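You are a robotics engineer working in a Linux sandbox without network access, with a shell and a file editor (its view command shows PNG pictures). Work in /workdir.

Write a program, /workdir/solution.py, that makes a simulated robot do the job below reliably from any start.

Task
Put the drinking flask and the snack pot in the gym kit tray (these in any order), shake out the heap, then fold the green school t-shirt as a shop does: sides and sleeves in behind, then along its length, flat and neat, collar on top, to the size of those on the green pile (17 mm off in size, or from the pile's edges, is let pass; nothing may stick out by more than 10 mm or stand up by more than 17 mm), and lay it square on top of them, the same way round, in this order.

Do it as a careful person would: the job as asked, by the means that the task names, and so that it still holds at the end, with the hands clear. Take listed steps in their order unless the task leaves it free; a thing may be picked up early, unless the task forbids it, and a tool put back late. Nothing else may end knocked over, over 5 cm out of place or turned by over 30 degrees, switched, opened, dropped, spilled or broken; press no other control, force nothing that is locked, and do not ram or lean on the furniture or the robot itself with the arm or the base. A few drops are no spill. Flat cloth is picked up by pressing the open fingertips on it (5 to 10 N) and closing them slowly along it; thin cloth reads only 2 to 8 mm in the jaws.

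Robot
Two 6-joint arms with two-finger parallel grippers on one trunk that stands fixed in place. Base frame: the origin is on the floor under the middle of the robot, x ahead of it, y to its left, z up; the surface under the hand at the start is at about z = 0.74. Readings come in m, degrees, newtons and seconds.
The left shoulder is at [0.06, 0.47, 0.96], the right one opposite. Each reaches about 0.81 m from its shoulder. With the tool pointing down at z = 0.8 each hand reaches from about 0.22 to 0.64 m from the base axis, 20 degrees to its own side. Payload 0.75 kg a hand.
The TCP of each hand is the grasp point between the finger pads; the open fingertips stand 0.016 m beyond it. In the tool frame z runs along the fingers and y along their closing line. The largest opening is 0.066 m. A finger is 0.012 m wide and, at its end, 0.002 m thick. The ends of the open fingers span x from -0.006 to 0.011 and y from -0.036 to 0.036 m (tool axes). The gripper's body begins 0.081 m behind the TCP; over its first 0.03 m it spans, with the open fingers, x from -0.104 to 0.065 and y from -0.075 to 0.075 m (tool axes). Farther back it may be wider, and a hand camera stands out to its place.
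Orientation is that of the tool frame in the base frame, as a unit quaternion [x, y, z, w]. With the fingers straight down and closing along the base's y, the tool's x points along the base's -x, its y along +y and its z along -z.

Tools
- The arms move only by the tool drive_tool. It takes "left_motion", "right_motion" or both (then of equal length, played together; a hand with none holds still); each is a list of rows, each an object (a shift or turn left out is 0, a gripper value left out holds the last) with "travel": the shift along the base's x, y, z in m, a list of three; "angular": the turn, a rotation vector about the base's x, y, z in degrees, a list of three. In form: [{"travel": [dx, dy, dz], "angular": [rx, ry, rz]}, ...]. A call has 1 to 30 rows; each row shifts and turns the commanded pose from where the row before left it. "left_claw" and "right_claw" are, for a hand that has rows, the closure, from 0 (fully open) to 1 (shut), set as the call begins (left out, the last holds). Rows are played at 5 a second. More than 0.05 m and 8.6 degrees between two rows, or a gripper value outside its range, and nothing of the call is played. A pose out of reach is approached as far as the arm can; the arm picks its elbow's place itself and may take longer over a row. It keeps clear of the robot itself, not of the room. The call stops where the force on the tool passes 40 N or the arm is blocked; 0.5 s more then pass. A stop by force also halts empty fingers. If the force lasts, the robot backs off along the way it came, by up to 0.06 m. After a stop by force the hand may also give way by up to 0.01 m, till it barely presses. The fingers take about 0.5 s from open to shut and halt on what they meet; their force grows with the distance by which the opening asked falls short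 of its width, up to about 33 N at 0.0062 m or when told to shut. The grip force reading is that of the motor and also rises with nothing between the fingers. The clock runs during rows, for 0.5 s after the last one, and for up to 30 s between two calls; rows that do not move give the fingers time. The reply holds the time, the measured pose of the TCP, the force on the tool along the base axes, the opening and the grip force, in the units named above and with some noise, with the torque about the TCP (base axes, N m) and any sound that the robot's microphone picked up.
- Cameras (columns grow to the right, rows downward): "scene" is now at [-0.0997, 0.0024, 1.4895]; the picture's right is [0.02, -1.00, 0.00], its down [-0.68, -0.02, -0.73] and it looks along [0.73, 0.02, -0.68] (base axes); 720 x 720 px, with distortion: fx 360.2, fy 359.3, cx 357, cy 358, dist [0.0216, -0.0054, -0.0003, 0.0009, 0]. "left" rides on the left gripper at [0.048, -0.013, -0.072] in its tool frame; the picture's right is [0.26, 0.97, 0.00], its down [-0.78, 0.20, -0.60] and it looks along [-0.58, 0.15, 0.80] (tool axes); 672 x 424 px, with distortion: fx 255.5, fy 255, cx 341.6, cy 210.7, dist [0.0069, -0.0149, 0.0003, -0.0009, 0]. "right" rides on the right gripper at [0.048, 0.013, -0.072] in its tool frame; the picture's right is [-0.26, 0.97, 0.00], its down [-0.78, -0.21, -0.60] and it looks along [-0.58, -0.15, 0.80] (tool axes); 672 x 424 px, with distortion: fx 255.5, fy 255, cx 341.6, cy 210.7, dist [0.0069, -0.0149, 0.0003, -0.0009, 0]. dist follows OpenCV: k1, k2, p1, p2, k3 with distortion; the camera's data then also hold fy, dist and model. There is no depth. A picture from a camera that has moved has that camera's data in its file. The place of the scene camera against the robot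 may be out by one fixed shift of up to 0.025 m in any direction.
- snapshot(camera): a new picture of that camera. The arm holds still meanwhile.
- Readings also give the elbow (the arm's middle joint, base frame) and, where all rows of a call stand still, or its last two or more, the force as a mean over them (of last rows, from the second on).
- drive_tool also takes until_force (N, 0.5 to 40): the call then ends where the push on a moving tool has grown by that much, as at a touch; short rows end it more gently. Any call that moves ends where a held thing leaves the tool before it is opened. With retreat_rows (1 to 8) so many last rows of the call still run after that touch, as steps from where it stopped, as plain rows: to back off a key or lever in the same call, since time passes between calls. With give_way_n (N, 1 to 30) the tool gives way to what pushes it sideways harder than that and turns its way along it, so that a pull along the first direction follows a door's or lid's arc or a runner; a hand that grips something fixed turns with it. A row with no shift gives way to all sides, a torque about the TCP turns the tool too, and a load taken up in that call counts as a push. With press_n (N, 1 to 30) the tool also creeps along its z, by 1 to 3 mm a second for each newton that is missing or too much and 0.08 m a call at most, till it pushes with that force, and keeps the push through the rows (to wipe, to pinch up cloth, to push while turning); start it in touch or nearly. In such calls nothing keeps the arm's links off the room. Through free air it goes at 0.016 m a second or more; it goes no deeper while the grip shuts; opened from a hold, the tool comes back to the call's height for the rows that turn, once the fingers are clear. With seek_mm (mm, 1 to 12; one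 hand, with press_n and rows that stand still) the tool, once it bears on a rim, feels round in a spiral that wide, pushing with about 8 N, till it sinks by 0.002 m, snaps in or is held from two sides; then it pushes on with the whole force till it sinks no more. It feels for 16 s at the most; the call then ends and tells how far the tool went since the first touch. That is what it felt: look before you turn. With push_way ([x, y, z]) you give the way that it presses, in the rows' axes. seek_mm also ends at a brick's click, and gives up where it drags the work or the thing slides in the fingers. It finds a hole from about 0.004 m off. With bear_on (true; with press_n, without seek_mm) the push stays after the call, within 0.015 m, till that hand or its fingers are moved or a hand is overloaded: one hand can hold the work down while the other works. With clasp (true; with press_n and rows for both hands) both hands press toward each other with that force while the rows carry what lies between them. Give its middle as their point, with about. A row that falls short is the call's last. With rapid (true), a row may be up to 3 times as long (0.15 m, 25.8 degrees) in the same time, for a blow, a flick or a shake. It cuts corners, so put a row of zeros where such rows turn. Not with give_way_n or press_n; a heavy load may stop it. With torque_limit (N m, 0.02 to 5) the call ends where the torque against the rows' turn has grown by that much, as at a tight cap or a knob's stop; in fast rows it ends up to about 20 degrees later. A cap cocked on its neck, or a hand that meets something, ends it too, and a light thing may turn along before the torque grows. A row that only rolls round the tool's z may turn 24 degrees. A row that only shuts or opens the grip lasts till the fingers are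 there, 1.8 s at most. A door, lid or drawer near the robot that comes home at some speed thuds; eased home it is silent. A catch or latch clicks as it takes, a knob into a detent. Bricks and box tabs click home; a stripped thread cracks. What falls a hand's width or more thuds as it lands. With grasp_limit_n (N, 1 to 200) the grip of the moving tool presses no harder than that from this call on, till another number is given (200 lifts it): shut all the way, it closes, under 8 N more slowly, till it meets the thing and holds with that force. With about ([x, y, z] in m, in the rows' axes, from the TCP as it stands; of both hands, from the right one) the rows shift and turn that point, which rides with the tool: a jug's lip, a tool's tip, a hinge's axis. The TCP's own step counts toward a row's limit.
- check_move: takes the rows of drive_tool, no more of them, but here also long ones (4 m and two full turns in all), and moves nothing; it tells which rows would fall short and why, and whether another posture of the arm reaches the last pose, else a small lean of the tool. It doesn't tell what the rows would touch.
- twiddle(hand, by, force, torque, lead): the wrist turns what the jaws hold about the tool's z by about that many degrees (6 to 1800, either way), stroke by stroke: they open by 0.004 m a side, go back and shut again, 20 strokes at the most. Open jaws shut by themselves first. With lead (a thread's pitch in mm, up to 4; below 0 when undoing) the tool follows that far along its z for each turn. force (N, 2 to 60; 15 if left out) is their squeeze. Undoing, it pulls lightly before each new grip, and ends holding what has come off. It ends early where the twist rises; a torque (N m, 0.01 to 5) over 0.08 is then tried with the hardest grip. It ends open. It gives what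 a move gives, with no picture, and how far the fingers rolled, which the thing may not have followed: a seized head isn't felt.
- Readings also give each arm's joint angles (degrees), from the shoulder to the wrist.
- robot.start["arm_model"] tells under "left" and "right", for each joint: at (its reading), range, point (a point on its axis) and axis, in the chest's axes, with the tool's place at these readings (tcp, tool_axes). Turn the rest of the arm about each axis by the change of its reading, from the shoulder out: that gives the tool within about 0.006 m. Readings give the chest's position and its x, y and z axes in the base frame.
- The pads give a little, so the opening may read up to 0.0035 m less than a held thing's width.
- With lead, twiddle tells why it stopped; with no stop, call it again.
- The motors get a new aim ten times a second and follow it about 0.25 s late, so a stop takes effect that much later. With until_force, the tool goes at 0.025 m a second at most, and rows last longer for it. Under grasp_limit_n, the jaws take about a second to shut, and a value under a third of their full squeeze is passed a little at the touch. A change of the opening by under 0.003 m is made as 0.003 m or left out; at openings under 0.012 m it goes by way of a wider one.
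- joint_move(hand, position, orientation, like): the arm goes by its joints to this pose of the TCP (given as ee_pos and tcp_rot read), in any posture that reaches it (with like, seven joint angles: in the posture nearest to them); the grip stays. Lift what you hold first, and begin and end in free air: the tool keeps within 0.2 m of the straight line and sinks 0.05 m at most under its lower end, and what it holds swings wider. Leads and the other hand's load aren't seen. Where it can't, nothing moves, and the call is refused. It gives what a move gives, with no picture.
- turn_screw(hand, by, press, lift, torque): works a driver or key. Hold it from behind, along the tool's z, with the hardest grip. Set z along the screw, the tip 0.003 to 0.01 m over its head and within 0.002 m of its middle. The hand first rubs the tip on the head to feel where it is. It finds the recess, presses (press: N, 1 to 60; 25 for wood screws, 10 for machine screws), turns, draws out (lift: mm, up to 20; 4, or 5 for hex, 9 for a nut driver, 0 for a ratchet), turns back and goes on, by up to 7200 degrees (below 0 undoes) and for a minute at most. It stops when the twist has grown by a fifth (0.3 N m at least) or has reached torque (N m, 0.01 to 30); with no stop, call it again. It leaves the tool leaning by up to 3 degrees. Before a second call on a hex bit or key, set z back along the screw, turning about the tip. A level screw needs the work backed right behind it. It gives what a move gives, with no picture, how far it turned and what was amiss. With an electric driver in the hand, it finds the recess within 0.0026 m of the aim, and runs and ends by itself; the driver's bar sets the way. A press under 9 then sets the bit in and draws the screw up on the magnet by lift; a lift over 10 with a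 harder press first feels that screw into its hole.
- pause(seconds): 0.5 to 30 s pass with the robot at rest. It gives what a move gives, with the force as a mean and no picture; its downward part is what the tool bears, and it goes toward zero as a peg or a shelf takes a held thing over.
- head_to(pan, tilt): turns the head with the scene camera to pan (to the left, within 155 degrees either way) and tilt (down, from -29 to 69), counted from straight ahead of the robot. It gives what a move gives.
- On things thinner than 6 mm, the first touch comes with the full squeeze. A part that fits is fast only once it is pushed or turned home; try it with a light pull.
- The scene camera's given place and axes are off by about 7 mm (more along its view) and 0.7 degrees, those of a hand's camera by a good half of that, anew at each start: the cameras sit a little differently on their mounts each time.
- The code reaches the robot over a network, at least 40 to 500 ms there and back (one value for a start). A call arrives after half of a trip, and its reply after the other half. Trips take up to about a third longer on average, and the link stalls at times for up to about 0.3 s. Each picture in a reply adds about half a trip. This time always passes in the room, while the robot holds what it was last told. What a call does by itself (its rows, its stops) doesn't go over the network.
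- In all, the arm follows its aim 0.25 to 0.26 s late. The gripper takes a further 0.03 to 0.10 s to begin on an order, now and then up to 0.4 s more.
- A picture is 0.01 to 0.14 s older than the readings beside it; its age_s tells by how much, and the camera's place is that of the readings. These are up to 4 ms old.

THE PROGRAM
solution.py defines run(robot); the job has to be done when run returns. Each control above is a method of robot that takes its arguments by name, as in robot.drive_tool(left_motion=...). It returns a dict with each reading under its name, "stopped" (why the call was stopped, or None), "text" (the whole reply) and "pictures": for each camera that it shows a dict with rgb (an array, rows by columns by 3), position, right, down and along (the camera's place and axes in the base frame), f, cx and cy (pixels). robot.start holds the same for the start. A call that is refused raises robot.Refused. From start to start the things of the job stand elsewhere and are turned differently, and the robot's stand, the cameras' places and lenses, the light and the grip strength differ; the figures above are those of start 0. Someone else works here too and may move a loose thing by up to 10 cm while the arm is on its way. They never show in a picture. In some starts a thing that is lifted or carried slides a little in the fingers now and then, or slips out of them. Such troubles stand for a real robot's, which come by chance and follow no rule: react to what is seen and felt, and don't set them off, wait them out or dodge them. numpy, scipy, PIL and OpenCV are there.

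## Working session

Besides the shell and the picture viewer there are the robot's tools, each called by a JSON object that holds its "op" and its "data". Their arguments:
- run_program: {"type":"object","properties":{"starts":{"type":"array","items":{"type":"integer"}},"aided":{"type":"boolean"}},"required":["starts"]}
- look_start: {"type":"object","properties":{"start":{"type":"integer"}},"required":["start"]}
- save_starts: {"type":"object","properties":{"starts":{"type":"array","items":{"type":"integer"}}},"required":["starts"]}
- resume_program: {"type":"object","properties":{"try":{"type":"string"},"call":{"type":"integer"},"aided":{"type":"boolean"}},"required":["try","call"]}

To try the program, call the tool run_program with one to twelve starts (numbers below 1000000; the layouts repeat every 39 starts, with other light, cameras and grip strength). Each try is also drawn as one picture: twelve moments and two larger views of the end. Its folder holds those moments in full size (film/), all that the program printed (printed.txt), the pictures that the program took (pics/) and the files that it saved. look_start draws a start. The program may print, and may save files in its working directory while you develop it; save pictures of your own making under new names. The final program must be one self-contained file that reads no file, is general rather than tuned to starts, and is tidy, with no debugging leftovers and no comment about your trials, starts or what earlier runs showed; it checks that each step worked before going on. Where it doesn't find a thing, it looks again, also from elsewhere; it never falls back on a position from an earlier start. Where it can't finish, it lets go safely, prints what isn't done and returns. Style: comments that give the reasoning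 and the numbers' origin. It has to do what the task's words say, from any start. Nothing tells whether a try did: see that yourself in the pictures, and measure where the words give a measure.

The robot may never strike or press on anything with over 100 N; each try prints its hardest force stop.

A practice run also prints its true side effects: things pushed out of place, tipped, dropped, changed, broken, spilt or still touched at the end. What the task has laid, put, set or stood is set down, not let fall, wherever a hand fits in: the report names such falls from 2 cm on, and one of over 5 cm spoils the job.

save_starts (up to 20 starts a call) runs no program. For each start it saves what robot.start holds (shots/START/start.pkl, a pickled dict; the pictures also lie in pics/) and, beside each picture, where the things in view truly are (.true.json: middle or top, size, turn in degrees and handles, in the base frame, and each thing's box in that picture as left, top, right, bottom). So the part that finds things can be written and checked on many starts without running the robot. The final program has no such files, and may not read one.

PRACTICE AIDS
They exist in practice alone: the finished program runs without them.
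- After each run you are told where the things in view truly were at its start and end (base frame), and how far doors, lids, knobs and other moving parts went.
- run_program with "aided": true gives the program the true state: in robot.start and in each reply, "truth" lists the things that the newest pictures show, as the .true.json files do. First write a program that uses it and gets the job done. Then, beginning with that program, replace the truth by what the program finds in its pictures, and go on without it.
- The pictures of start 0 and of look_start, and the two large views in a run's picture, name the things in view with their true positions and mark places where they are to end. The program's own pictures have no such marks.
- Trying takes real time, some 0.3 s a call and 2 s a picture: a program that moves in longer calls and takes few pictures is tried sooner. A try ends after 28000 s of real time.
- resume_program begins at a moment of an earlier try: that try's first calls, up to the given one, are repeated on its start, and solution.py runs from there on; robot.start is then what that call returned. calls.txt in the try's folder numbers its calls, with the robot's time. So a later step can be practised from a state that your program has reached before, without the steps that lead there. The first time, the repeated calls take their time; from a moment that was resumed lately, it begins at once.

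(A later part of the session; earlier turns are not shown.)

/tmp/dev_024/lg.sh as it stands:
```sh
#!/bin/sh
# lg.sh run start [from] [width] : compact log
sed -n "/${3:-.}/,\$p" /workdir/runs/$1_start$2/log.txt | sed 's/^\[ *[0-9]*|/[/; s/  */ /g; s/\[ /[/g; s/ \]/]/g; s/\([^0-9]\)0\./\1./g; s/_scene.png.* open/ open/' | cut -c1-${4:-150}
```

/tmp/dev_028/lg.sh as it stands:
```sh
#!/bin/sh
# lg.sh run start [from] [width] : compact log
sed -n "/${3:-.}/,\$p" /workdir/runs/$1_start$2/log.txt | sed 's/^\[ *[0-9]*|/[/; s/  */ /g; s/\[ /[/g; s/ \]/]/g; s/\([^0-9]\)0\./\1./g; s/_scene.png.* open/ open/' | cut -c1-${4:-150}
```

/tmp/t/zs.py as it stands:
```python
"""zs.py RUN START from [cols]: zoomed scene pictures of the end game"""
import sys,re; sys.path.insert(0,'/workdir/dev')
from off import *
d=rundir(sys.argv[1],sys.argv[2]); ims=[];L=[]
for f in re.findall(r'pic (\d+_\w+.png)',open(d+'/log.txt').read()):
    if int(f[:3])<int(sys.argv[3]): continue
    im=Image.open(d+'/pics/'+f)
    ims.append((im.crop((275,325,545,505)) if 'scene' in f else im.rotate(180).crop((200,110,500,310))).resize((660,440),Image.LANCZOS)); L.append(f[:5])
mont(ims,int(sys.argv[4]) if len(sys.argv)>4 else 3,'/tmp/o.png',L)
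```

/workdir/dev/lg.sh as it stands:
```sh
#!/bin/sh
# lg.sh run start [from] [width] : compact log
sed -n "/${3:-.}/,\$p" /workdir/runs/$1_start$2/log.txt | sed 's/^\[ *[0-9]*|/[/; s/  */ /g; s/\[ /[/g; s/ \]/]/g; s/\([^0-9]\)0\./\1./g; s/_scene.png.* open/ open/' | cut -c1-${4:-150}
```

View /tmp/o.png

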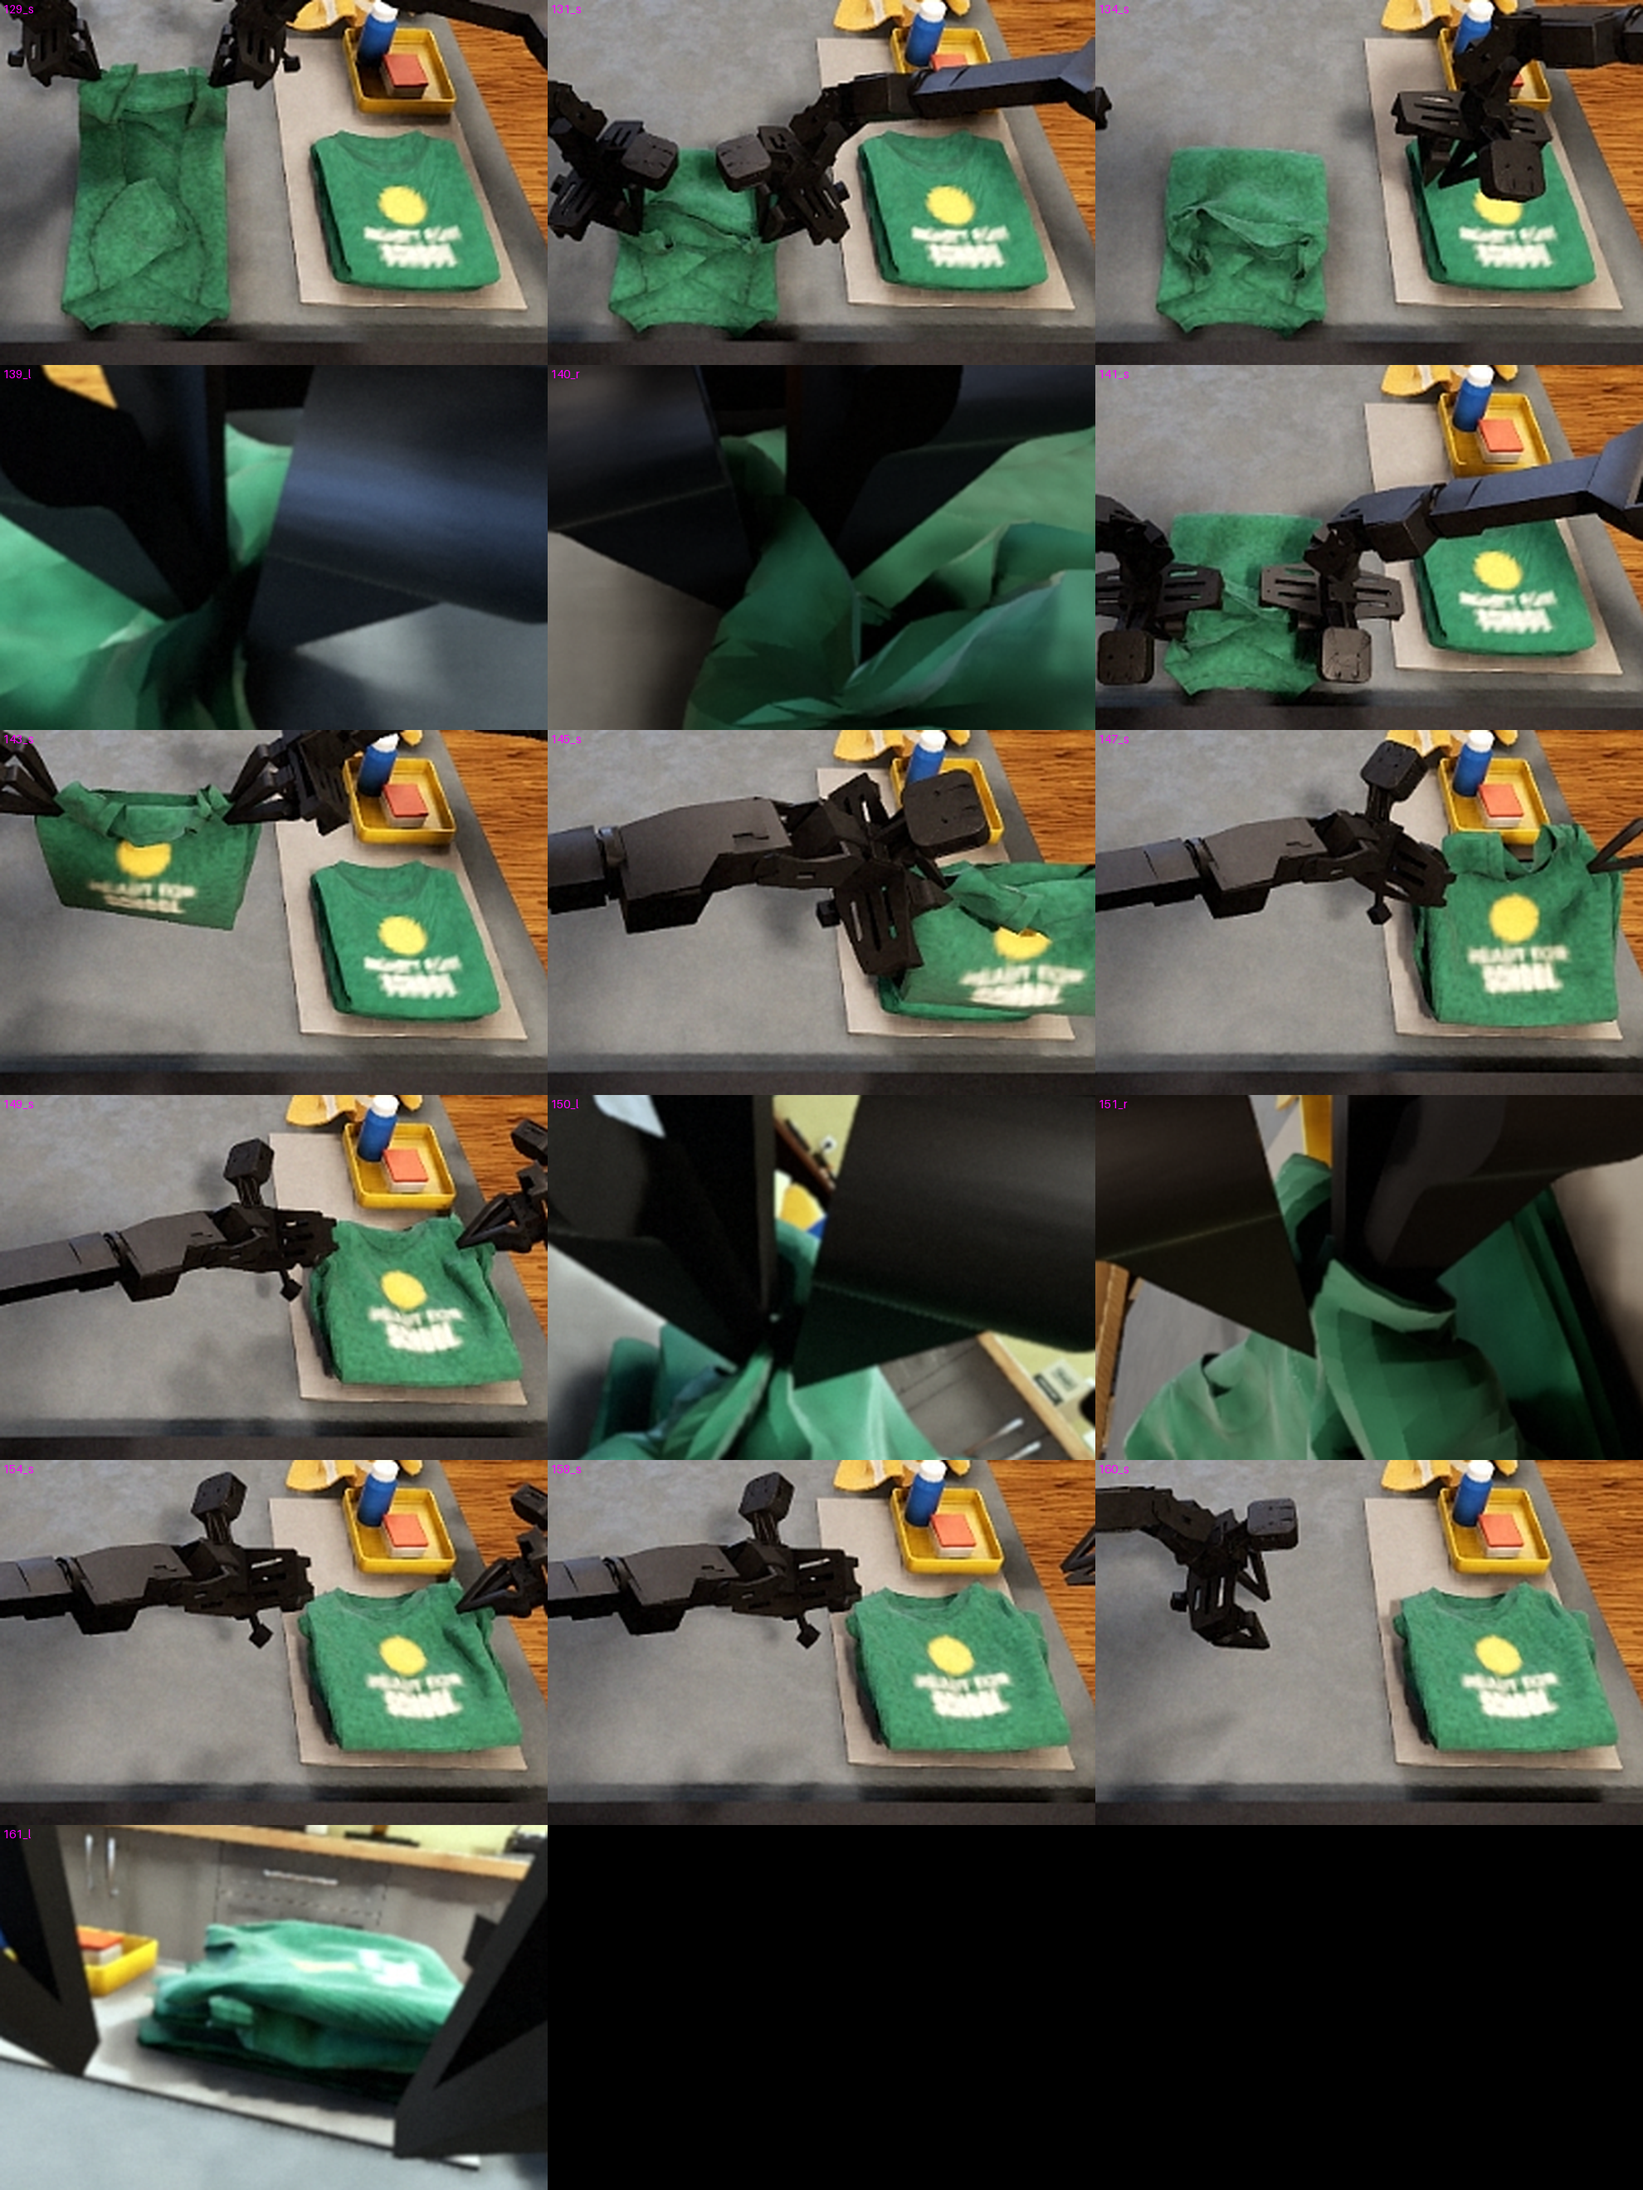

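```bash
cd /workdir; cut -c1-300 runs/037_start46/log.txt | head -60; python3 /tmp/t/zs.py 037 46 0 4
```

```text
resume at 176.6 ['arm_model', 'chest axes', 'chest position', 'clock']
  pic 129_scene.png [[0.627, 0.03, 0.758], [0.615, -0.049, 0.756], [0.299, 0.048, 0.753], [0.299, -0.043, 0.758]] [0.21, 0.007, 0.742] open 0.54 top 0.764
STRIP [  0.622   0.    178.853] 0.407 [0.184 0.192 0.194 0.19  0.188 0.188 0.186]
[  18|179.3] pinch        L [0.613 0.082 0.767] e=[-1  2 -3] l=26 F=[ 2 -2  3] w=50.0 R [ 0.608 -0.082  0.773] e=[-3  0  3] l=24 F=[2 1 3] w=50.0
[  24|180.6] pinch        L [0.613 0.082 0.746] e=[-2  3 -5] l=25 F=[-16  10   7] w=50.0 R [ 0.608 -0.081  0.75 ] e=[-5  1  5] l=25 F=[5 3 7] w=50.0
[  33|182.2] press        L [0.615 0.08  0.746] e=[ 1  1 -5] l=26 F=[-12   7   9] w=50.0 R [ 0.612 -0.08   0.75 ] e=[-2  2  5] l=26 F=[ 0  0 11] w=50.0
[  47|184.0] grip         L [0.613 0.075 0.746] e=[-1 -4  6] l=26 F=[-12   7   8] w=2.7 R [ 0.611 -0.077  0.75 ] e=[-3  5  6] l=26 F=[-11  -7  10] w=4.4
[  91|189.3] fold_length  L [0.294 0.09  0.766] e=[2 2 6] l=33 F=[ 2 -1  3] w=2.7 R [ 0.289 -0.073  0.76 ] e=[0 0 0] l=34 F=[2 0 3] w=3.7
  pic 136_scene.png [[0.255, 0.06, 0.758], [0.256, -0.058, 0.76], [0.342, 0.055, 0.751], [0.337, -0.036, 0.756]] [0.253, 0.017, 0.742] open 0.28 top 0.787
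[ 104|190.6] grip         L [0.292 0.091 0.762] e=[0 4 3] l=33 F=[-2  3  4] w=15.6 R [ 0.287 -0.074  0.758] e=[-1 -1 -1] l=34 F=[0 0 2] w=15.6
[ 115|194.4] wipe_off     L [0.33  0.398 0.96 ] e=[ 0 -2  0] l=2 F=[-6  2 -3] w=15.6 R [ 0.324 -0.419  0.956] e=[-6  1 -4] l=1 F=[-6  0 -2] w=15.6
  pic 139_scene.png [[0.252, 0.066, 0.748], [0.247, -0.058, 0.75], [0.34, 0.055, 0.751], [0.334, -0.037, 0.755]] [0.25, 0.018, 0.742] open 0.29 top 0.779
  locate pile [ 0.371 -0.284 -1.067] q=0.63 err [-7. 12.]
[ 121|197.8] push_pile    R [ 0.368 -0.42   0.788] e=[0 0 3] l=26 F=[ 2 -1  4] w=65.6
[ 127|200.6] push_pile    R [ 0.364 -0.332  0.755] e=[-6 -3 -1] l=26 F=[-4 -3  5] w=65.6
PUSHED [-0.006 -0.003 -0.003]
[ 134|203.6] push_pile    R [ 0.327 -0.519  0.951] e=[-3  1 -9] l=2 F=[ 1  1 -6] w=65.6
  pic 143_scene.png [[0.252, 0.066, 0.748], [0.247, -0.058, 0.75], [0.34, 0.055, 0.751], [0.334, -0.037, 0.755]] [0.25, 0.018, 0.742] open 0.29 top 0.779
  locate pile [ 0.371 -0.226  4.363] q=0.70 err [-6.  9.]
NEAR shirt [0.359, 0.007, 0.752] [[0.249, -0.089, 0.75], [0.444, -0.095, 0.755], [0.46, 0.095, 0.754], [0.266, 0.107, 0.744]] 0.779
NEAR pile [([0.377, -0.235, 0.777], -86.0), ([0.39, -0.23, 0.756], -86.0)]
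  pic 144_scene.png [[0.252, 0.066, 0.748], [0.247, -0.058, 0.75], [0.34, 0.055, 0.751], [0.334, -0.037, 0.755]] [0.25, 0.018, 0.742] open 0.29 top 0.779
PACKET [ 0.231  0.011 -1.195] 0.224 [0.204 0.206 0.206 0.208 0.206 0.204 0.202]
[ 146|206.6] take_packet  L [0.319 0.205 0.891] e=[-1  5  1] l=11 F=[-6  5  1] w=15.6 R [ 0.315 -0.206  0.888] e=[-5 -6 -2] l=12 F=[-5 -4  0] w=65.6
[ 152|209.6] pinch        L [0.286 0.104 0.782] e=[2 4 4] l=10 F=[ 1 -1  3] w=53.7 R [ 0.278 -0.082  0.78 ] e=[-3 -2  2] l=11 F=[0 1 4] w=53.4
[ 161|210.8] pinch        L [0.283 0.102 0.755] e=[0 6 4] l=10 F=[-2  4  4] w=53.7 R [ 0.279 -0.084  0.752] e=[-5 -6 -2] l=11 F=[-6 -7  4] w=53.4
[ 192|212.3] press        L [0.284 0.102 0.744] e=[ 1  5 -7] l=10 F=[-5  9 16] w=54.1 R [ 0.279 -0.082  0.745] e=[-4 -4 -9] l=11 F=[ -7 -12  20] w=54.4
[ 220|213.4] pinch        L [0.285 0.101 0.745] e=[0 0 0] l=11 F=[ 1 -3  1] w=51.0 R [ 0.282 -0.078  0.744] e=[0 0 0] l=12 F=[0 2 4] w=37.7 stopped in row 1 (left hand): the force on the tool passed its limit at 40 N (the readings are from after the stop); the commanded pose is now the measured one
[ 242|214.3] pinch        L [0.284 0.096 0.745] e=[-1  3  2] l=12 F=[-3  5  6] w=20.4 R [ 0.283 -0.071  0.747] e=[ 1 -2  4] l=13 F=[-4 -6  7] w=19.0
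[ 272|215.6] pinch        L [0.286 0.086 0.745] e=[2 2 4] l=13 F=[-4  6 10] w=7.8 R [ 0.285 -0.06   0.747] e=[2 0 6] l=15 F=[-4 -7 11] w=5.4
[ 307|216.9] grip         L [0.287 0.086 0.745] e=[2 2 4] l=13 F=[-3  6  8] w=7.5 R [ 0.285 -0.06   0.747] e=[2 1 6] l=15 F=[-3 -5 10] w=5.4
  pic 154_scene.png [[0.255, 0.064, 0.747], [0.253, -0.058, 0.745], [0.341, 0.053, 0.751], [0.336, -0.036, 0.755]] [0.254, 0.018, 0.742] open 0.27 top 0.78
[ 386|220.8] lay_on_pile  L [0.357 0.085 0.99 ] e=[  0  -2 -16] l=48 F=[ 1 -2 -6] w=7.1 R [ 0.353 -0.06   0.992] e=[ -1   5 -14] l=48 F=[ 2  2 -5] w=4.8
  pic 156_scene.png [[0.358, 0.051, 1.005], [0.33, -0.033, 1.0], [0.349, 0.063, 0.917], [0.326, 0.0, 0.881]] [0.335, 0.089, 0.94] open 0.17 top 1.019
  locate pile [ 0.371 -0.226  4.349] q=0.70 err [-6.  9.]
END pile [ 0.371 -0.226  4.363] half 0.076
[ 505|226.8] lay_on_pile  L [ 0.413 -0.144  0.847] e=[-3  3 -9] l=50 F=[-7 14  4] w=7.1 R [ 0.425 -0.295  0.857] e=[-2  3  1] l=54 F=[-7 -1  3] w=4.8
[ 537|228.2] lay_on_pile  L [ 0.429 -0.146  0.816] e=[-5  2 -9] l=49 F=[-9 13  4] w=7.1 R [ 0.44  -0.294  0.817] e=[-5  5  3] l=54 F=[-7  0  4] w=4.8
  pic 159_scene.png [[0.45, -0.16, 0.822], [0.46, -0.266, 0.828], [0.366, -0.189, 0.802], [0.347, -0.257, 0.804]] [0.379, -0.174, 0.834] open 0.25 top 0.852
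[ 564|229.5] grip         L [ 0.433 -0.146  0.814] e=[-1  2 -9] l=50 F=[-9 15  4] w=27.9 R [ 0.442 -0.295  0.816] e=[-2  5  3] l=54 F=[-5 -1  4] w=27.5
[ 592|231.3] lay_on_pile  L [ 0.408 -0.102  0.887] e=[  1   0 -22] l=49 F=[  5 -10  -5] w=27.9 R [ 0.447 -0.352  0.89 ] e=[-4  3 -6] l=55 F=[ 1  1 -7] w=27.5
[ 601|234.8] lay_on_pile  L [0.381 0.059 0.858] e=[  1  -1 -12] l=34 F=[ 8 -9 -6] w=66.0 R [ 0.332 -0.517  0.96 ] e=[2 3 0] l=2 F=[ 7 -3  0] w=65.6
  pic 163_scene.png [[0.452, -0.163, 0.799], [0.465, -0.269, 0.799], [0.363, -0.189, 0.804], [0.344, -0.258, 0.803]] [0.376, -0.163, 0.827] open 0.26 top 0.848
  pic 164_left.png
LAID shirt [0.34, -0.211, 0.806] [[0.301, -0.121, 0.801], [0.253, -0.301, 0.796], [0.464, -0.312, 0.796], [0.443, -0.133, 0.79]] 0.848
LAID pile [([0.377, -0.235, 0.777], -86.0), ([0.39, -0.23, 0.756], -86.0)]
[ 613|238.3] park         L [0.327 0.396 0.954] e=[-3 -4 -6] l=2 F=[ 1 -1 -6] w=66.0
[ 621|242.4] push_pile    R [ 0.36  -0.093  0.774] e=[ -1  -3 -11] l=28 F=[11 16 -7] w=65.6
[ 658|245.0] push_pile    R [ 0.367 -0.182  0.764] e=[-3  2 -5] l=27 F=[ 8 10 -3] w=65.6
PUSHED [-0.001  0.004  0.006]
[ 685|248.7] push_pile    R [ 0.333 -0.517  0.959] e=[ 3  3 -1] l=2 F=[6 0 0] w=65.6
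  pic 170_scene.png [[0.46, -0.215, 0.799], [0.482, -0.319, 0.799], [0.373, -0.248, 0.804], [0.36, -0.318, 0.802]] [0.385, -0.222, 0.828] open 0.26 top 0.848
END shirt [0.352, -0.272, 0.806] [[0.305, -0.184, 0.797], [0.269, -0.365, 0.807], [0.485, -0.362, 0.795], [0.45, -0.185, 0.792]] 0.848
END pile [([0.387, -0.284, 0.777], -86.0), ([0.39, -0.233, 0.756], -87.0)]
```

View /tmp/o.png

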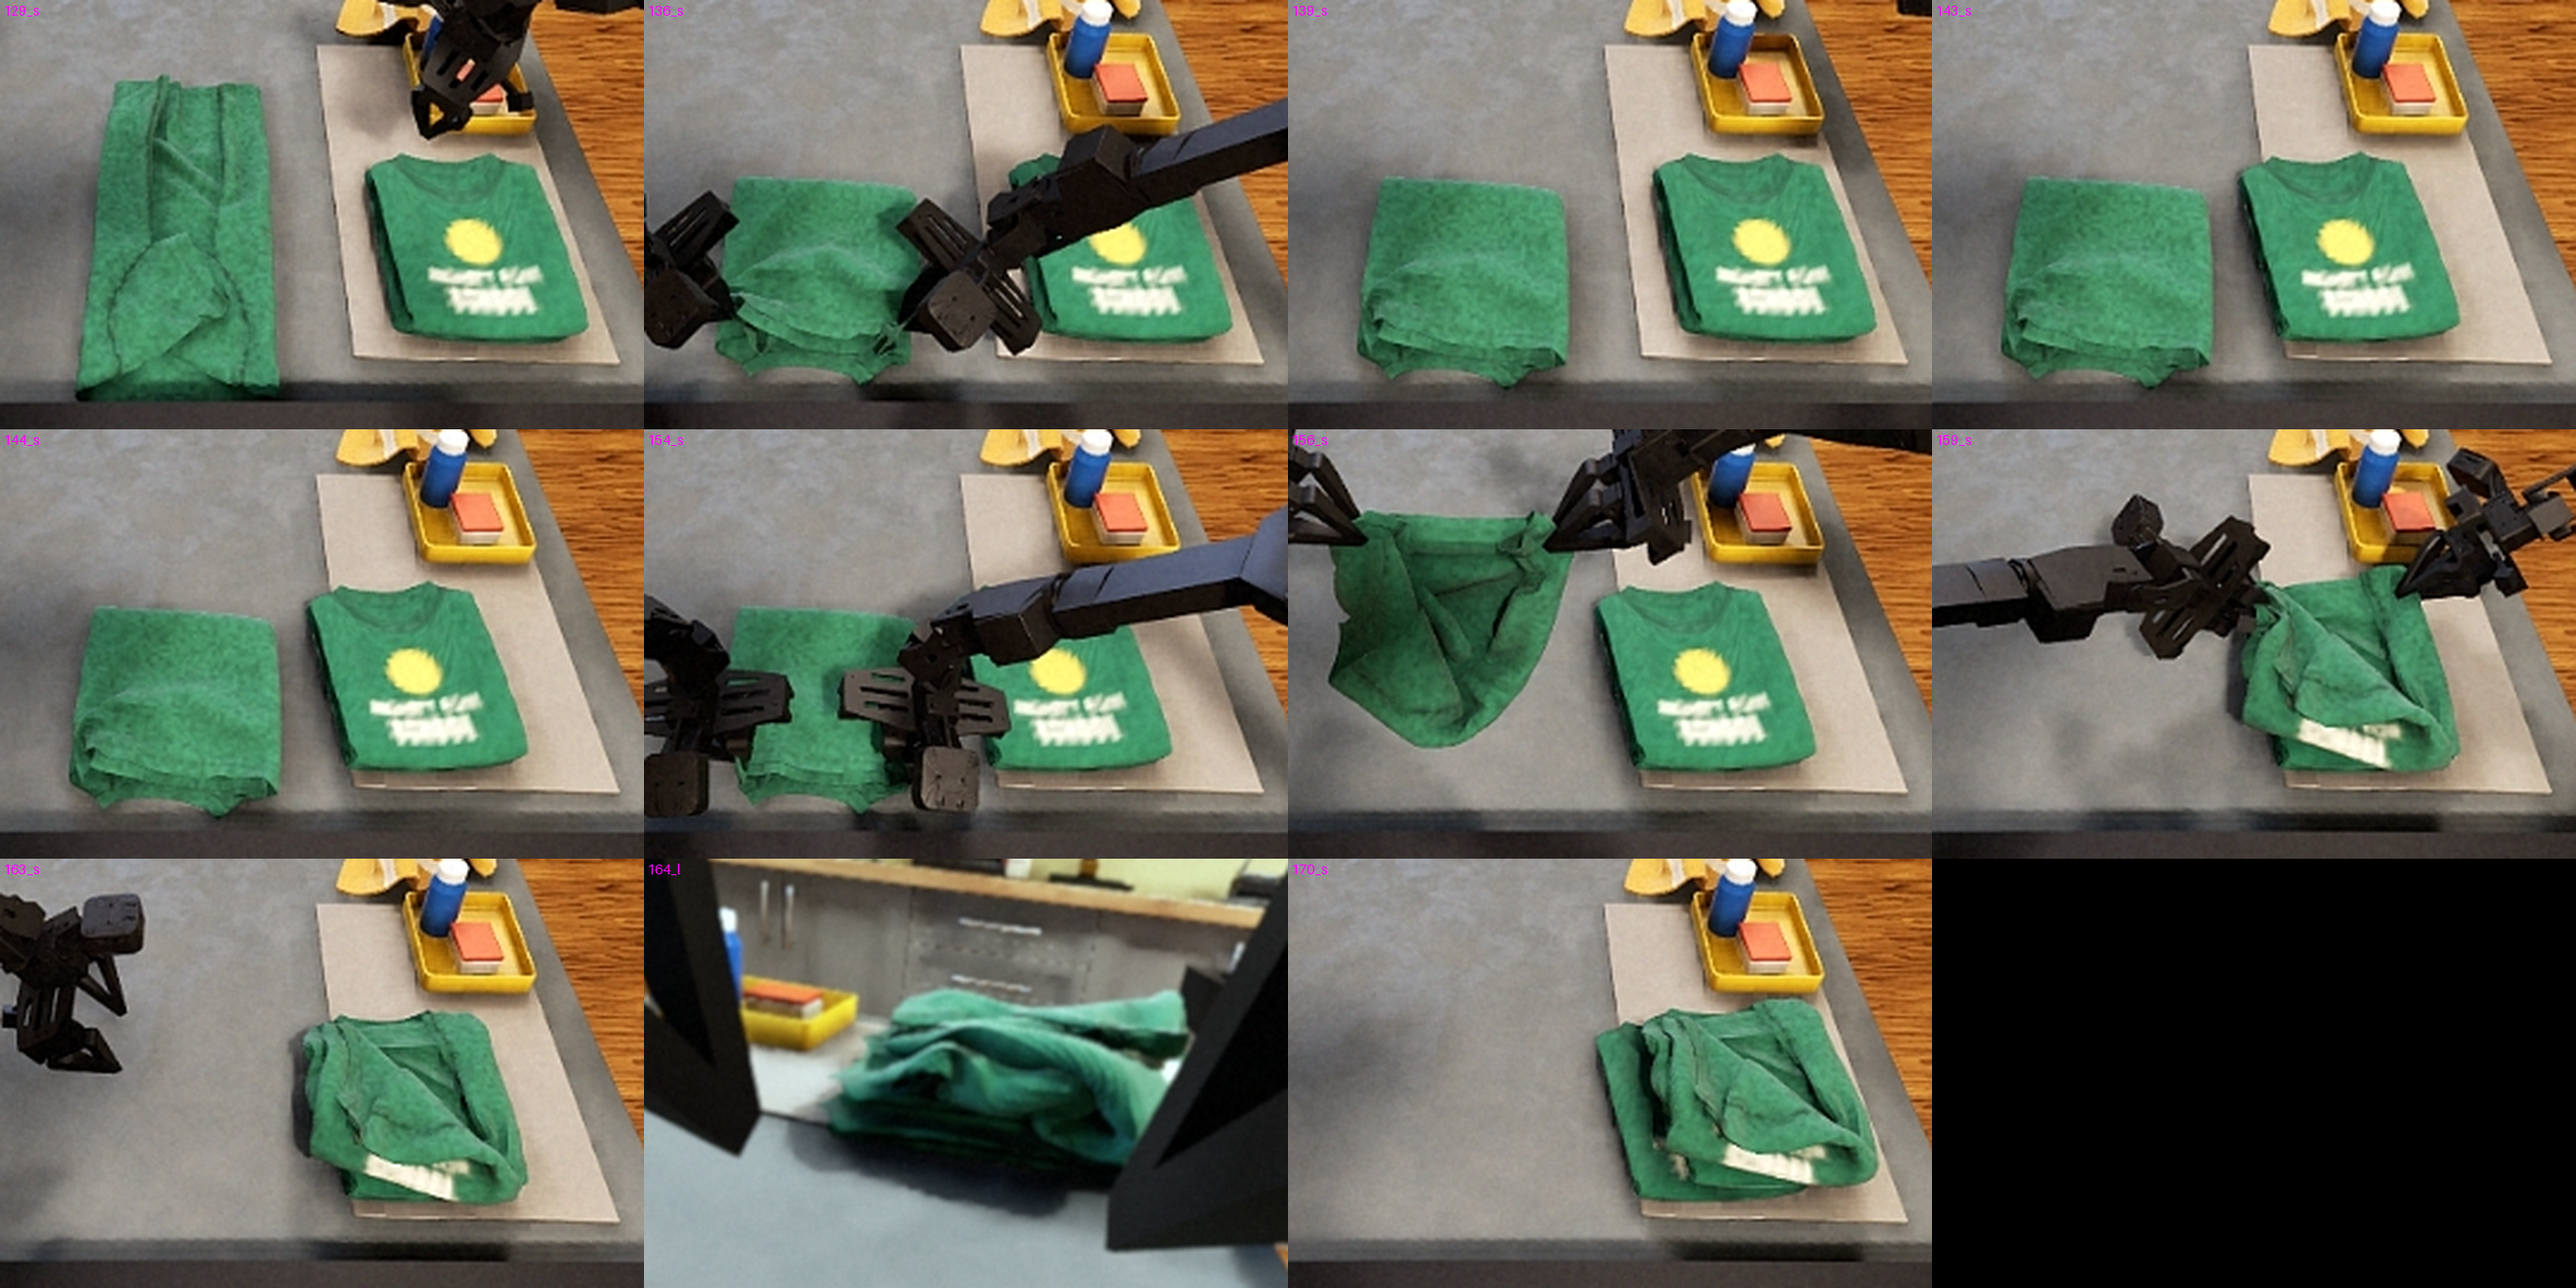

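```bash
cd /workdir/runs; grep -H -E "^(FLAT|STRIP|SIDE2|PACKET|TROUBLE)" 02*/log.txt | cut -c1-220; echo; grep -H "locate pile" */log.txt | grep err | awk -F: '{print $1,$2}' | cut -c1-110 | awk '!s[$1]++' | head -30
```

```text
020_start43/log.txt:STRIP [-0.047 -0.432] [ 0.375 -0.262] hem -0.349
020_start43/log.txt:PACKET [ 0.135 -0.438] [ 0.359 -0.263] [0.225 0.174]
021_start43/log.txt:FLAT [ 0.463 -0.129 79.762] bad 0.09 0.021 sun 313 [ 0.307 -0.   ] area 0.1232
021_start43/log.txt:FLAT [ 0.373 -0.151 93.639] bad 0.01 0.014 sun 242 [0.304 0.002] area 0.112
021_start43/log.txt:STRIP [-0.179 -0.46 ] [ 0.24  -0.281] [0.419 0.179] [-0.455 -0.285]
022_start43/log.txt:STRIP [-0.179 -0.459] [ 0.24  -0.281] [0.419 0.179] [-0.455 -0.285]
022_start43/log.txt:PACKET [-0.044 -0.474] [ 0.186 -0.251] [0.23  0.224] -0.045
023_start43/log.txt:STRIP [-0.098 -0.434] [ 0.321 -0.265] [0.418 0.169]
023_start43/log.txt:STRIP [ 0.25  -0.134] [0.67  0.034] [0.42  0.168] [-0.124  0.027]
023_start43/log.txt:PACKET [ 0.314 -0.135] [0.526 0.036] [0.212 0.172] [-0.132  0.033]
024_start46/log.txt:FLAT False -1 [ 2.2000e-01 -3.0000e-02  7.7041e+01] astray 0.61 crease [-0.063 -0.05  -0.036 -0.019 -0.     0.01  -0.085] sun 0
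027_start44/log.txt:TROUBLE the heap does not come apart
027_start44/log.txt:TROUBLE the heap does not come apart
027_start46/log.txt:TROUBLE the heap does not come apart
027_start46/log.txt:FLAT False -1 [0.46, 0.258, -99.906] astray 0.0 crease [0.148 0.143 0.135 0.127 0.128 0.135 0.136] print 1187
027_start46/log.txt:FLAT True -1 [0.417, 0.272, -99.433] astray 0.09 crease [0.098 0.096 0.094 0.093 0.09  0.092 0.093] print 0
027_start46/log.txt:SIDE2 [-0.013  0.155]
027_start46/log.txt:SIDE2 [0.312 0.247]
027_start46/log.txt:STRIP [   0.428    0.285 -100.376] 0.433 [0.182 0.178 0.177 0.174 0.169 0.169 0.167]
027_start46/log.txt:STRIP [ 0.23  -0.021  6.313] 0.441 [0.163 0.165 0.167 0.172 0.175 0.176 0.175]
027_start46/log.txt:TROUBLE the cloth is out of reach
028_start43/log.txt:TROUBLE the shirt does not fall open
028_start43/log.txt:TROUBLE the shirt does not fall open
028_start46/log.txt:FLAT False -1 [0.438, -0.105, 93.928] astray 0.01 crease [0.155 0.154 0.153 0.15  0.148 0.148 0.147] print 1269
028_start46/log.txt:FLAT True -1 [0.37, -0.109, 90.533] astray 0.03 crease [0.111 0.109 0.1   0.098 0.097 0.097 0.096] print 0
028_start46/log.txt:SIDE2 [-0.01  -0.154]
028_start46/log.txt:SIDE2 [ 0.315 -0.247]
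028_start46/log.txt:STRIP [ 0.372 -0.12  88.462] 0.426 [0.197 0.198 0.196 0.197 0.194 0.194 0.193]
028_start46/log.txt:STRIP [  0.622   0.    178.847] 0.407 [0.184 0.192 0.194 0.19  0.188 0.188 0.186]
028_start46/log.txt:PACKET [ 0.223  0.014 -1.503] 0.249 [0.201 0.203 0.202 0.196 0.192 0.184 0.187]
029_start46/log.txt:STRIP [6.22000e-01 1.00000e-03 1.78853e+02] 0.407 [0.184 0.192 0.194 0.188 0.188 0.188 0.186]
029_start46/log.txt:PACKET [ 0.228  0.016 -1.82 ] 0.23 [0.197 0.197 0.197 0.196 0.19  0.188 0.189]

008_start39/log.txt   locate pile [ 0.379 -0.307 -2.069] q=0.64 err [-6.  4.]
008_start40/log.txt   locate pile [ 0.382 -0.296 -1.004] q=0.62 err [-7.  9.]
008_start42/log.txt   locate pile [ 0.36  -0.319  2.123] q=0.61 err [-10.   6.]
008_start43/log.txt   locate pile [ 0.368 -0.308  4.919] q=0.59 err [-5.  4.]
008_start51/log.txt   locate pile [ 0.37  -0.294  2.542] q=0.59 err [-5.  6.]
008_start53/log.txt   locate pile [ 0.365 -0.306  2.717] q=0.66 err [-8.  5.]
008_start58/log.txt   locate pile [ 0.367 -0.309  5.276] q=0.60 err [-8.  0.]
008_start74/log.txt   locate pile [ 0.372 -0.306  5.008] q=0.64 err [-5.  6.]
012_start39/log.txt   locate pile [ 0.379 -0.306 -1.866] q=0.63 err [-6.  5.]
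012_start40/log.txt   locate pile [ 0.381 -0.294 -1.223] q=0.64 err [-8. 11.]
012_start42/log.txt   locate pile [ 0.36  -0.317  1.216] q=0.63 err [-10.   8.]
012_start43/log.txt   locate pile [ 0.367 -0.307  5.086] q=0.58 err [-6.  5.]
012_start58/log.txt   locate pile [ 0.367 -0.309  5.34 ] q=0.59 err [-8.  0.]
012_start74/log.txt   locate pile [ 0.371 -0.306  4.982] q=0.64 err [-6.  6.]
015_start40/log.txt   locate pile [ 0.381 -0.295 -1.103] q=0.62 err [-8. 10.]
015_start43/log.txt   locate pile [ 0.368 -0.308  4.815] q=0.59 err [-5.  4.]
024_start46/log.txt   locate pile [ 0.37  -0.287 -0.113] q=0.62 err [-8.  8.]
027_start44/log.txt   locate pile [ 0.365 -0.298 -0.449] q=0.45 err [-5.  7.]
027_start46/log.txt   locate pile [ 0.37  -0.286 -0.993] q=0.61 err [-8. 10.]
028_start43/log.txt   locate pile [ 0.367 -0.308  5.39 ] q=0.59 err [-6.  4.]
028_start46/log.txt   locate pile [ 0.37  -0.285 -0.049] q=0.62 err [-8. 11.]
029_start46/log.txt   locate pile [ 0.37  -0.285 -0.046] q=0.62 err [-8. 11.]
032_start46/log.txt   locate pile [ 0.37  -0.285 -0.039] q=0.63 err [-8. 11.]
033_start46/log.txt   locate pile [ 0.371 -0.284 -1.078] q=0.61 err [-7. 12.]
035_start46/log.txt   locate pile [ 0.37  -0.285 -0.02 ] q=0.62 err [-8. 11.]
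036_start46/log.txt   locate pile [ 0.371 -0.285 -0.064] q=0.62 err [-7. 11.]
037_start46/log.txt   locate pile [ 0.371 -0.284 -1.067] q=0.63 err [-7. 12.]
```

```bash
cd /workdir; dev/lg.sh 028 46 | head -100 | cut -c1-200; cat /tmp/t/d5.py; cat dev/fake.py
```

```text
[4.1] calibrate L [.293 .369 .769] e=[3 -1 9] l=14 F=[2 -1 3] w=66.0 R [.279 -.101 .765] e=[-1 -1 5] l=14 F=[1 1 4] w=66.0
 pic 003 open .18 top .857
[7.2] calibrate L [.558 .373 .767] e=[-2 -7 7] l=15 F=[3 -1 3] w=66.0 R [.47 -.12 .765] e=[0 0 5] l=14 F=[2 2 2] w=66.0
 pic 005 open .18 top .857
 pic 006_right.png
[10.3] park L [.334 .397 .963] e=[4 -3 3] l=1 F=[8 -2 0] w=66.0 R [.335 -.415 .962] e=[5 5 2] l=0 F=[9 2 1] w=66.0
 pic 008 open .18 top .857
 locate tray [.611 -.343 -.727] q=.76 err [-4. 5.]
 locate pot [.568 -.215 -1.473] q=.87 err [-4. 5.]
 locate flask [.659 -.217 2.96] q=.66 err [-1. 5.]
[12.8] take R [.512 -.217 .891] e=[-7 -4 1] l=22 F=[-8 -6 1] w=66.0
 pic 010 open .18 top .857
 locate pot [.568 -.215 -1.804] q=.87 err [-4. 5.]
 locate tray [.613 -.342 -.017] q=.54 err [-2. 6.]
[14.6] take R [.559 -.212 .795] e=[-5 -1 -2] l=22 F=[-9 -5 4] w=66.0
 pic 012_right.png
[16.1] take R [.573 -.218 .755] e=[-6 -1 -1] l=22 F=[-9 -5 4] w=66.0
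[17.8] grip R [.575 -.218 .755] e=[-3 -1 0] l=22 F=[-4 -3 4] w=47.6
[19.2] set_down R [.568 -.222 .808] e=[-7 -4 -21] l=21 F=[1 0 -6] w=47.6
[21.2] set_down R [.591 -.356 .818] e=[-5 -2 -14] l=21 F=[14 4 -5] w=47.6
 pic 018 open .18 top .857
 locate tray [.61 -.343 -1.252] q=.58 err [-5. 5.]
[23.0] set_down R [.6 -.353 .784] e=[-1 -1 3] l=22 F=[1 0 3] w=47.6
[25.2] press R [.6 -.353 .763] e=[-1 -1 -18] l=22 F=[1 0 4] w=47.6
[27.4] press R [.601 -.353 .76] e=[1 -1 -1] l=23 F=[-2 -1 7] w=47.6
[28.8] grip R [.6 -.351 .757] e=[-1 0 0] l=22 F=[0 0 2] w=62.6
[30.1] stow R [.568 -.354 .89] e=[-1 -3 -17] l=21 F=[2 0 -6] w=62.6
[31.5] take R [.631 -.232 .884] e=[-2 -3 -6] l=22 F=[-13 -7 0] w=65.6
 pic 026 open .18 top .857
 locate flask [.659 -.217 5.986] q=.67 err [-1. 5.]
 locate tray [.61 -.342 -1.003] q=.78 err [-4. 6.]
[33.1] take R [.651 -.22 .826] e=[-4 -3 -6] l=21 F=[-14 -5 2] w=65.6
 pic 028_right.png
[34.6] take R [.667 -.217 .797] e=[-4 -1 -5] l=22 F=[-18 -8 2] w=65.6
[36.4] grip R [.669 -.217 .798] e=[-2 -1 -5] l=22 F=[3 2 5] w=42.2
[37.8] set_down R [.663 -.22 .867] e=[-6 -3 -30] l=21 F=[4 1 -7] w=42.2
[39.5] set_down R [.654 -.321 .89] e=[-2 -2 -21] l=20 F=[20 3 -1] w=42.2
 pic 034 open .18 top .857
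 locate tray [.61 -.342 -.756] q=.81 err [-4. 6.]
[41.4] set_down R [.657 -.32 .849] e=[-2 -3 0] l=22 F=[1 1 4] w=42.2
[43.6] press R [.657 -.319 .825] e=[-2 -3 -25] l=22 F=[2 1 4] w=42.2
[45.8] press R [.658 -.319 .802] e=[-1 -3 -20] l=22 F=[5 1 7] w=42.2
[47.1] grip R [.657 -.32 .799] e=[-2 -3 -1] l=22 F=[-6 -2 2] w=56.1
[48.3] stow R [.626 -.333 .888] e=[-3 -1 -19] l=20 F=[1 1 -6] w=56.1
[50.7] park L [.332 .397 .963] e=[2 -3 3] l=1 F=[1 -1 0] w=66.0 R [.335 -.419 .963] e=[5 1 3] l=0 F=[7 1 0] w=66.0
 pic 042 open .18 top .857
 locate tray [.611 -.342 -.465] q=.68 err [-3. 6.]
 locate pot [.592 -.346 .785] q=.79 err [-4. 7.]
 locate flask [.658 -.322 -4.002] q=.39 err [9. -1.]
 pic 043 open .18 top .857
 locate pile [.37 -.285 -.049] q=.62 err [-8. 11.]
 pic 044 open .18 top .857
ONE [.354 .174]
[54.2] pinch L [.373 .178 .778] e=[4 -1 8] l=1 F=[2 -1 4] w=40.1
[55.4] pinch L [.367 .181 .747] e=[1 1 7] l=1 F=[2 -1 4] w=40.1
[57.0] press L [.369 .18 .741] e=[3 0 2] l=1 F=[-3 1 16] w=40.5
[58.7] grip L [.371 .18 .741] e=[5 0 5] l=2 F=[-4 5 15] w=4.1
[62.1] hang L [.36 .011 1.293] e=[6 -3 -7] l=66 F=[-6 8 -10] w=3.7
[64.4] hang L [.359 .014 1.3] e=[5 0 0] l=66 F=[-6 9 -11] w=3.7
[69.6] draw_out L [.649 .433 .757] e=[-1 3 -8] l=11 F=[-16 0 3] w=3.7
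 pic 055 open .33 top .789
strip [[.482, .088], [.708, .445]] [.384 .06]
[71.0] grip L [.649 .432 .756] e=[-1 2 -8] l=11 F=[7 0 1] w=29.6
ONE [.482 .088]
[75.2] pinch L [.489 .1 .77] e=[-2 -1 0] l=2 F=[1 0 4] w=39.4
[76.1] pinch L [.491 .102 .749] e=[-1 -1 1] l=2 F=[-1 0 4] w=39.4
[77.7] press L [.492 .101 .745] e=[0 -1 -3] l=2 F=[-2 1 12] w=39.8
[79.5] grip L [.492 .101 .744] e=[0 -2 5] l=2 F=[-6 5 12] w=4.1
[82.7] hang L [.359 .009 1.273] e=[5 -5 -27] l=65 F=[2 -1 -4] w=3.1
[84.9] hang L [.355 .011 1.291] e=[1 -3 -9] l=67 F=[-6 9 -11] w=3.1
[90.1] draw_out L [.646 .432 .758] e=[-4 2 -7] l=11 F=[-15 1 2] w=3.1
 pic 067 open .43 top .776
strip [[.355, .066], [.319, .123]] [.468 .45]
[94.1] pinch R [.362 .075 .775] e=[-3 -4 5] l=12 F=[1 2 4] w=40.1
[95.3] pinch R [.363 .077 .742] e=[-4 -6 -1] l=12 F=[-11 -18 8] w=40.1
[96.8] press R [.364 .078 .742] e=[-4 -4 -2] l=12 F=[-11 -20 12] w=39.8
[98.6] grip R [.353 .086 .742] e=[-15 4 6] l=12 F=[-8 -10 10] w=3.4
[101.6] hang L [.427 .319 1.188] e=[7 -4 -12] l=52 F=[1 0 -6] w=3.1 R [.426 -.133 1.192] e=[6 7 -8] l=52 F=[1 1 -6] w=3.4
[103.8] hang L [.422 .32 1.197] e=[2 -3 -3] l=53 F=[-5 2 -7] w=3.1 R [.416 -.144 1.195] e=[-4 -4 -5] l=53 F=[-5 -6 -7] w=3.4
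[107.0] spread L [.6 .296 .746] e=[-5 -3 -6] l=7 F=[-14 3 4] w=3.1 R [.599 -.142 .751] e=[-6 -2 -1] l=15 F=[-15 -9 2] w=3.4
 pic 078 open .67 top .772
found .0039 [7.03000e-01 -2.50000e-02 1.47612e+02] [[.259, -.215], [.025, .155]]
clear 18
NEXT left shoulder [.306 .066]
[108.5] grip L [.601 .296 .745] e=[-4 -2 -6] l=6 F=[-9 3 4] w=30.3
[111.7] pinch L [.321 .056 .77] e=[2 -1 0] l=1 F=[1 -2 3] w=40.1
[112.7] pinch L [.32 .059 .747] e=[3 2 -1] l=1 F=[2 -2 4] w=40.1
[114.2] press L [.321 .058 .742] e=[4 0 -6] l=1 F=[-2 4 14] w=40.5
[116.0] grip L [.324 .058 .741] e=[7 1 6] l=2 F=[-1 4 13] w=3.7
[119.1] hang L [.424 .253 1.186] e=[4 -4 -14] l=50 F=[0 -1 -4] w=3.1 R [.423 -.095 1.186] e=[3 0 -14] l=51 F=[3 3 -4] w=3.4
[120.5] hang L [.418 .254 1.192] e=[-2 -3 -8] l=51 F=[-3 3 -8] w=3.1 R [.419 -.096 1.199] e=[-1 -1 -1] l=53 F=[-6 -6 -7] w=3.4
 pic 088 open .15 top 1.204
print cells 0
[123.8] spread L [.282 .253 .753] e=[2 1 1] l=2 F=[2 -1 3] w=3.1 R [.282 -.089 .759] e=[2 1 7] l=2 F=[1 1 4] w=3.4
[125.1] grip L [.28 .254 .751] e=[0 2 0] l=2 F=[0 0 2] w=16.0 R [.281 -.092 .756] e=[1 -2 5] l=1 F=[2 3 4] w=16.3
[128.2] wipe_off L [.33 .359 .89] e=[0 -1 0] l=17 F=[7 -2 0] w=16.0 R [.329 -.32 .892] e=[-1 0 2] l=17 F=[7 5 -1] w=16.3
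 pic 093 open .9 top .766
FLAT False -1 [.438, -.105, 93.928] astray .01 crease [.155 .154 .153 .15 .148 .148 .147] print 1269
[131.5] pinch R [.532 -.094 .771] e=[-5 -8 1] l=12 F=[-14 -9 2] w=40.5 L [.512 .287 .769] e=[1 2 -1] l=2 F=[-2 1 4] w=39.8
[132.7] pinch R [.538 -.083 .749] e=[-3 -5 2] l=13 F=[0 -1 3] w=40.5 L [.512 .284 .748] e=[2 1 -1] l=2 F=[0 0 4] w=39.8
exec(open('/tmp/t/d3.py').read().split("heap=")[0])
for pile in ([0.38,-0.295,2.0],[0.367,-0.332,-5],[0.392,-0.33,6]):
    b.pile=np.array(pile); b.park(); setsee(rect((0.232,0,-pile[2]),0.224,0.186)); solution.locate=lambda *a:(b.pile,0.9)
    c=tr('near',lambda:draw_pile_near(b)); print(c); tr('pile',lambda:lay_on_pile(b)); tr('back',lambda:push_pile(b,-c))
"""kinematic stand-in, to catch refusals and reach errors before spending simulator time"""
import numpy as np, pickle
from scipy.spatial.transform import Rotation as Ro
class Fake:
    class Refused(Exception): pass
    def __init__(s,start=0,pic=None):
        s.start=pickle.load(open(f'/workdir/shots/{start}/start.pkl','rb')); s.r=dict(s.start); s.pic=pic; s.n=0
    def _r(s): s.r=dict(s.r); s.r['text']=''; s.n+=1; return s.r
    def head_to(s,**k): return s._r()
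    def pause(s,**k): return s._r()
    def snapshot(s,camera): return dict(pictures={camera:s.pic or s.start['pictures'][camera]})
    def drive_tool(s,**k):
        f=3 if k.get('rapid') else 1; s.r=dict(s.r)
        for h in ('left','right'):
            if h+'_motion' not in k: continue
            m=k[h+'_motion']; assert 1<=len(m)<=30
            p=np.array(s.r[h+'_ee_pos']); R=Ro.from_quat(s.r[h+'_tcp_rot'])
            for row in m:
                assert np.linalg.norm(row['travel'])<=0.05*f and np.linalg.norm(row['angular'])<=8.6*f,row
                p=p+row['travel']; R=Ro.from_rotvec(row['angular'],degrees=True)*R
            s.r[h+'_ee_pos']=list(p); s.r[h+'_tcp_rot']=list(R.as_quat())
            if h+'_claw' in k: s.r[h+'_width']=max(0.066*(1-k[h+'_claw']),0.003)
        s.r['clock']+=len(m)*0.2+0.8
        return s._r()
```

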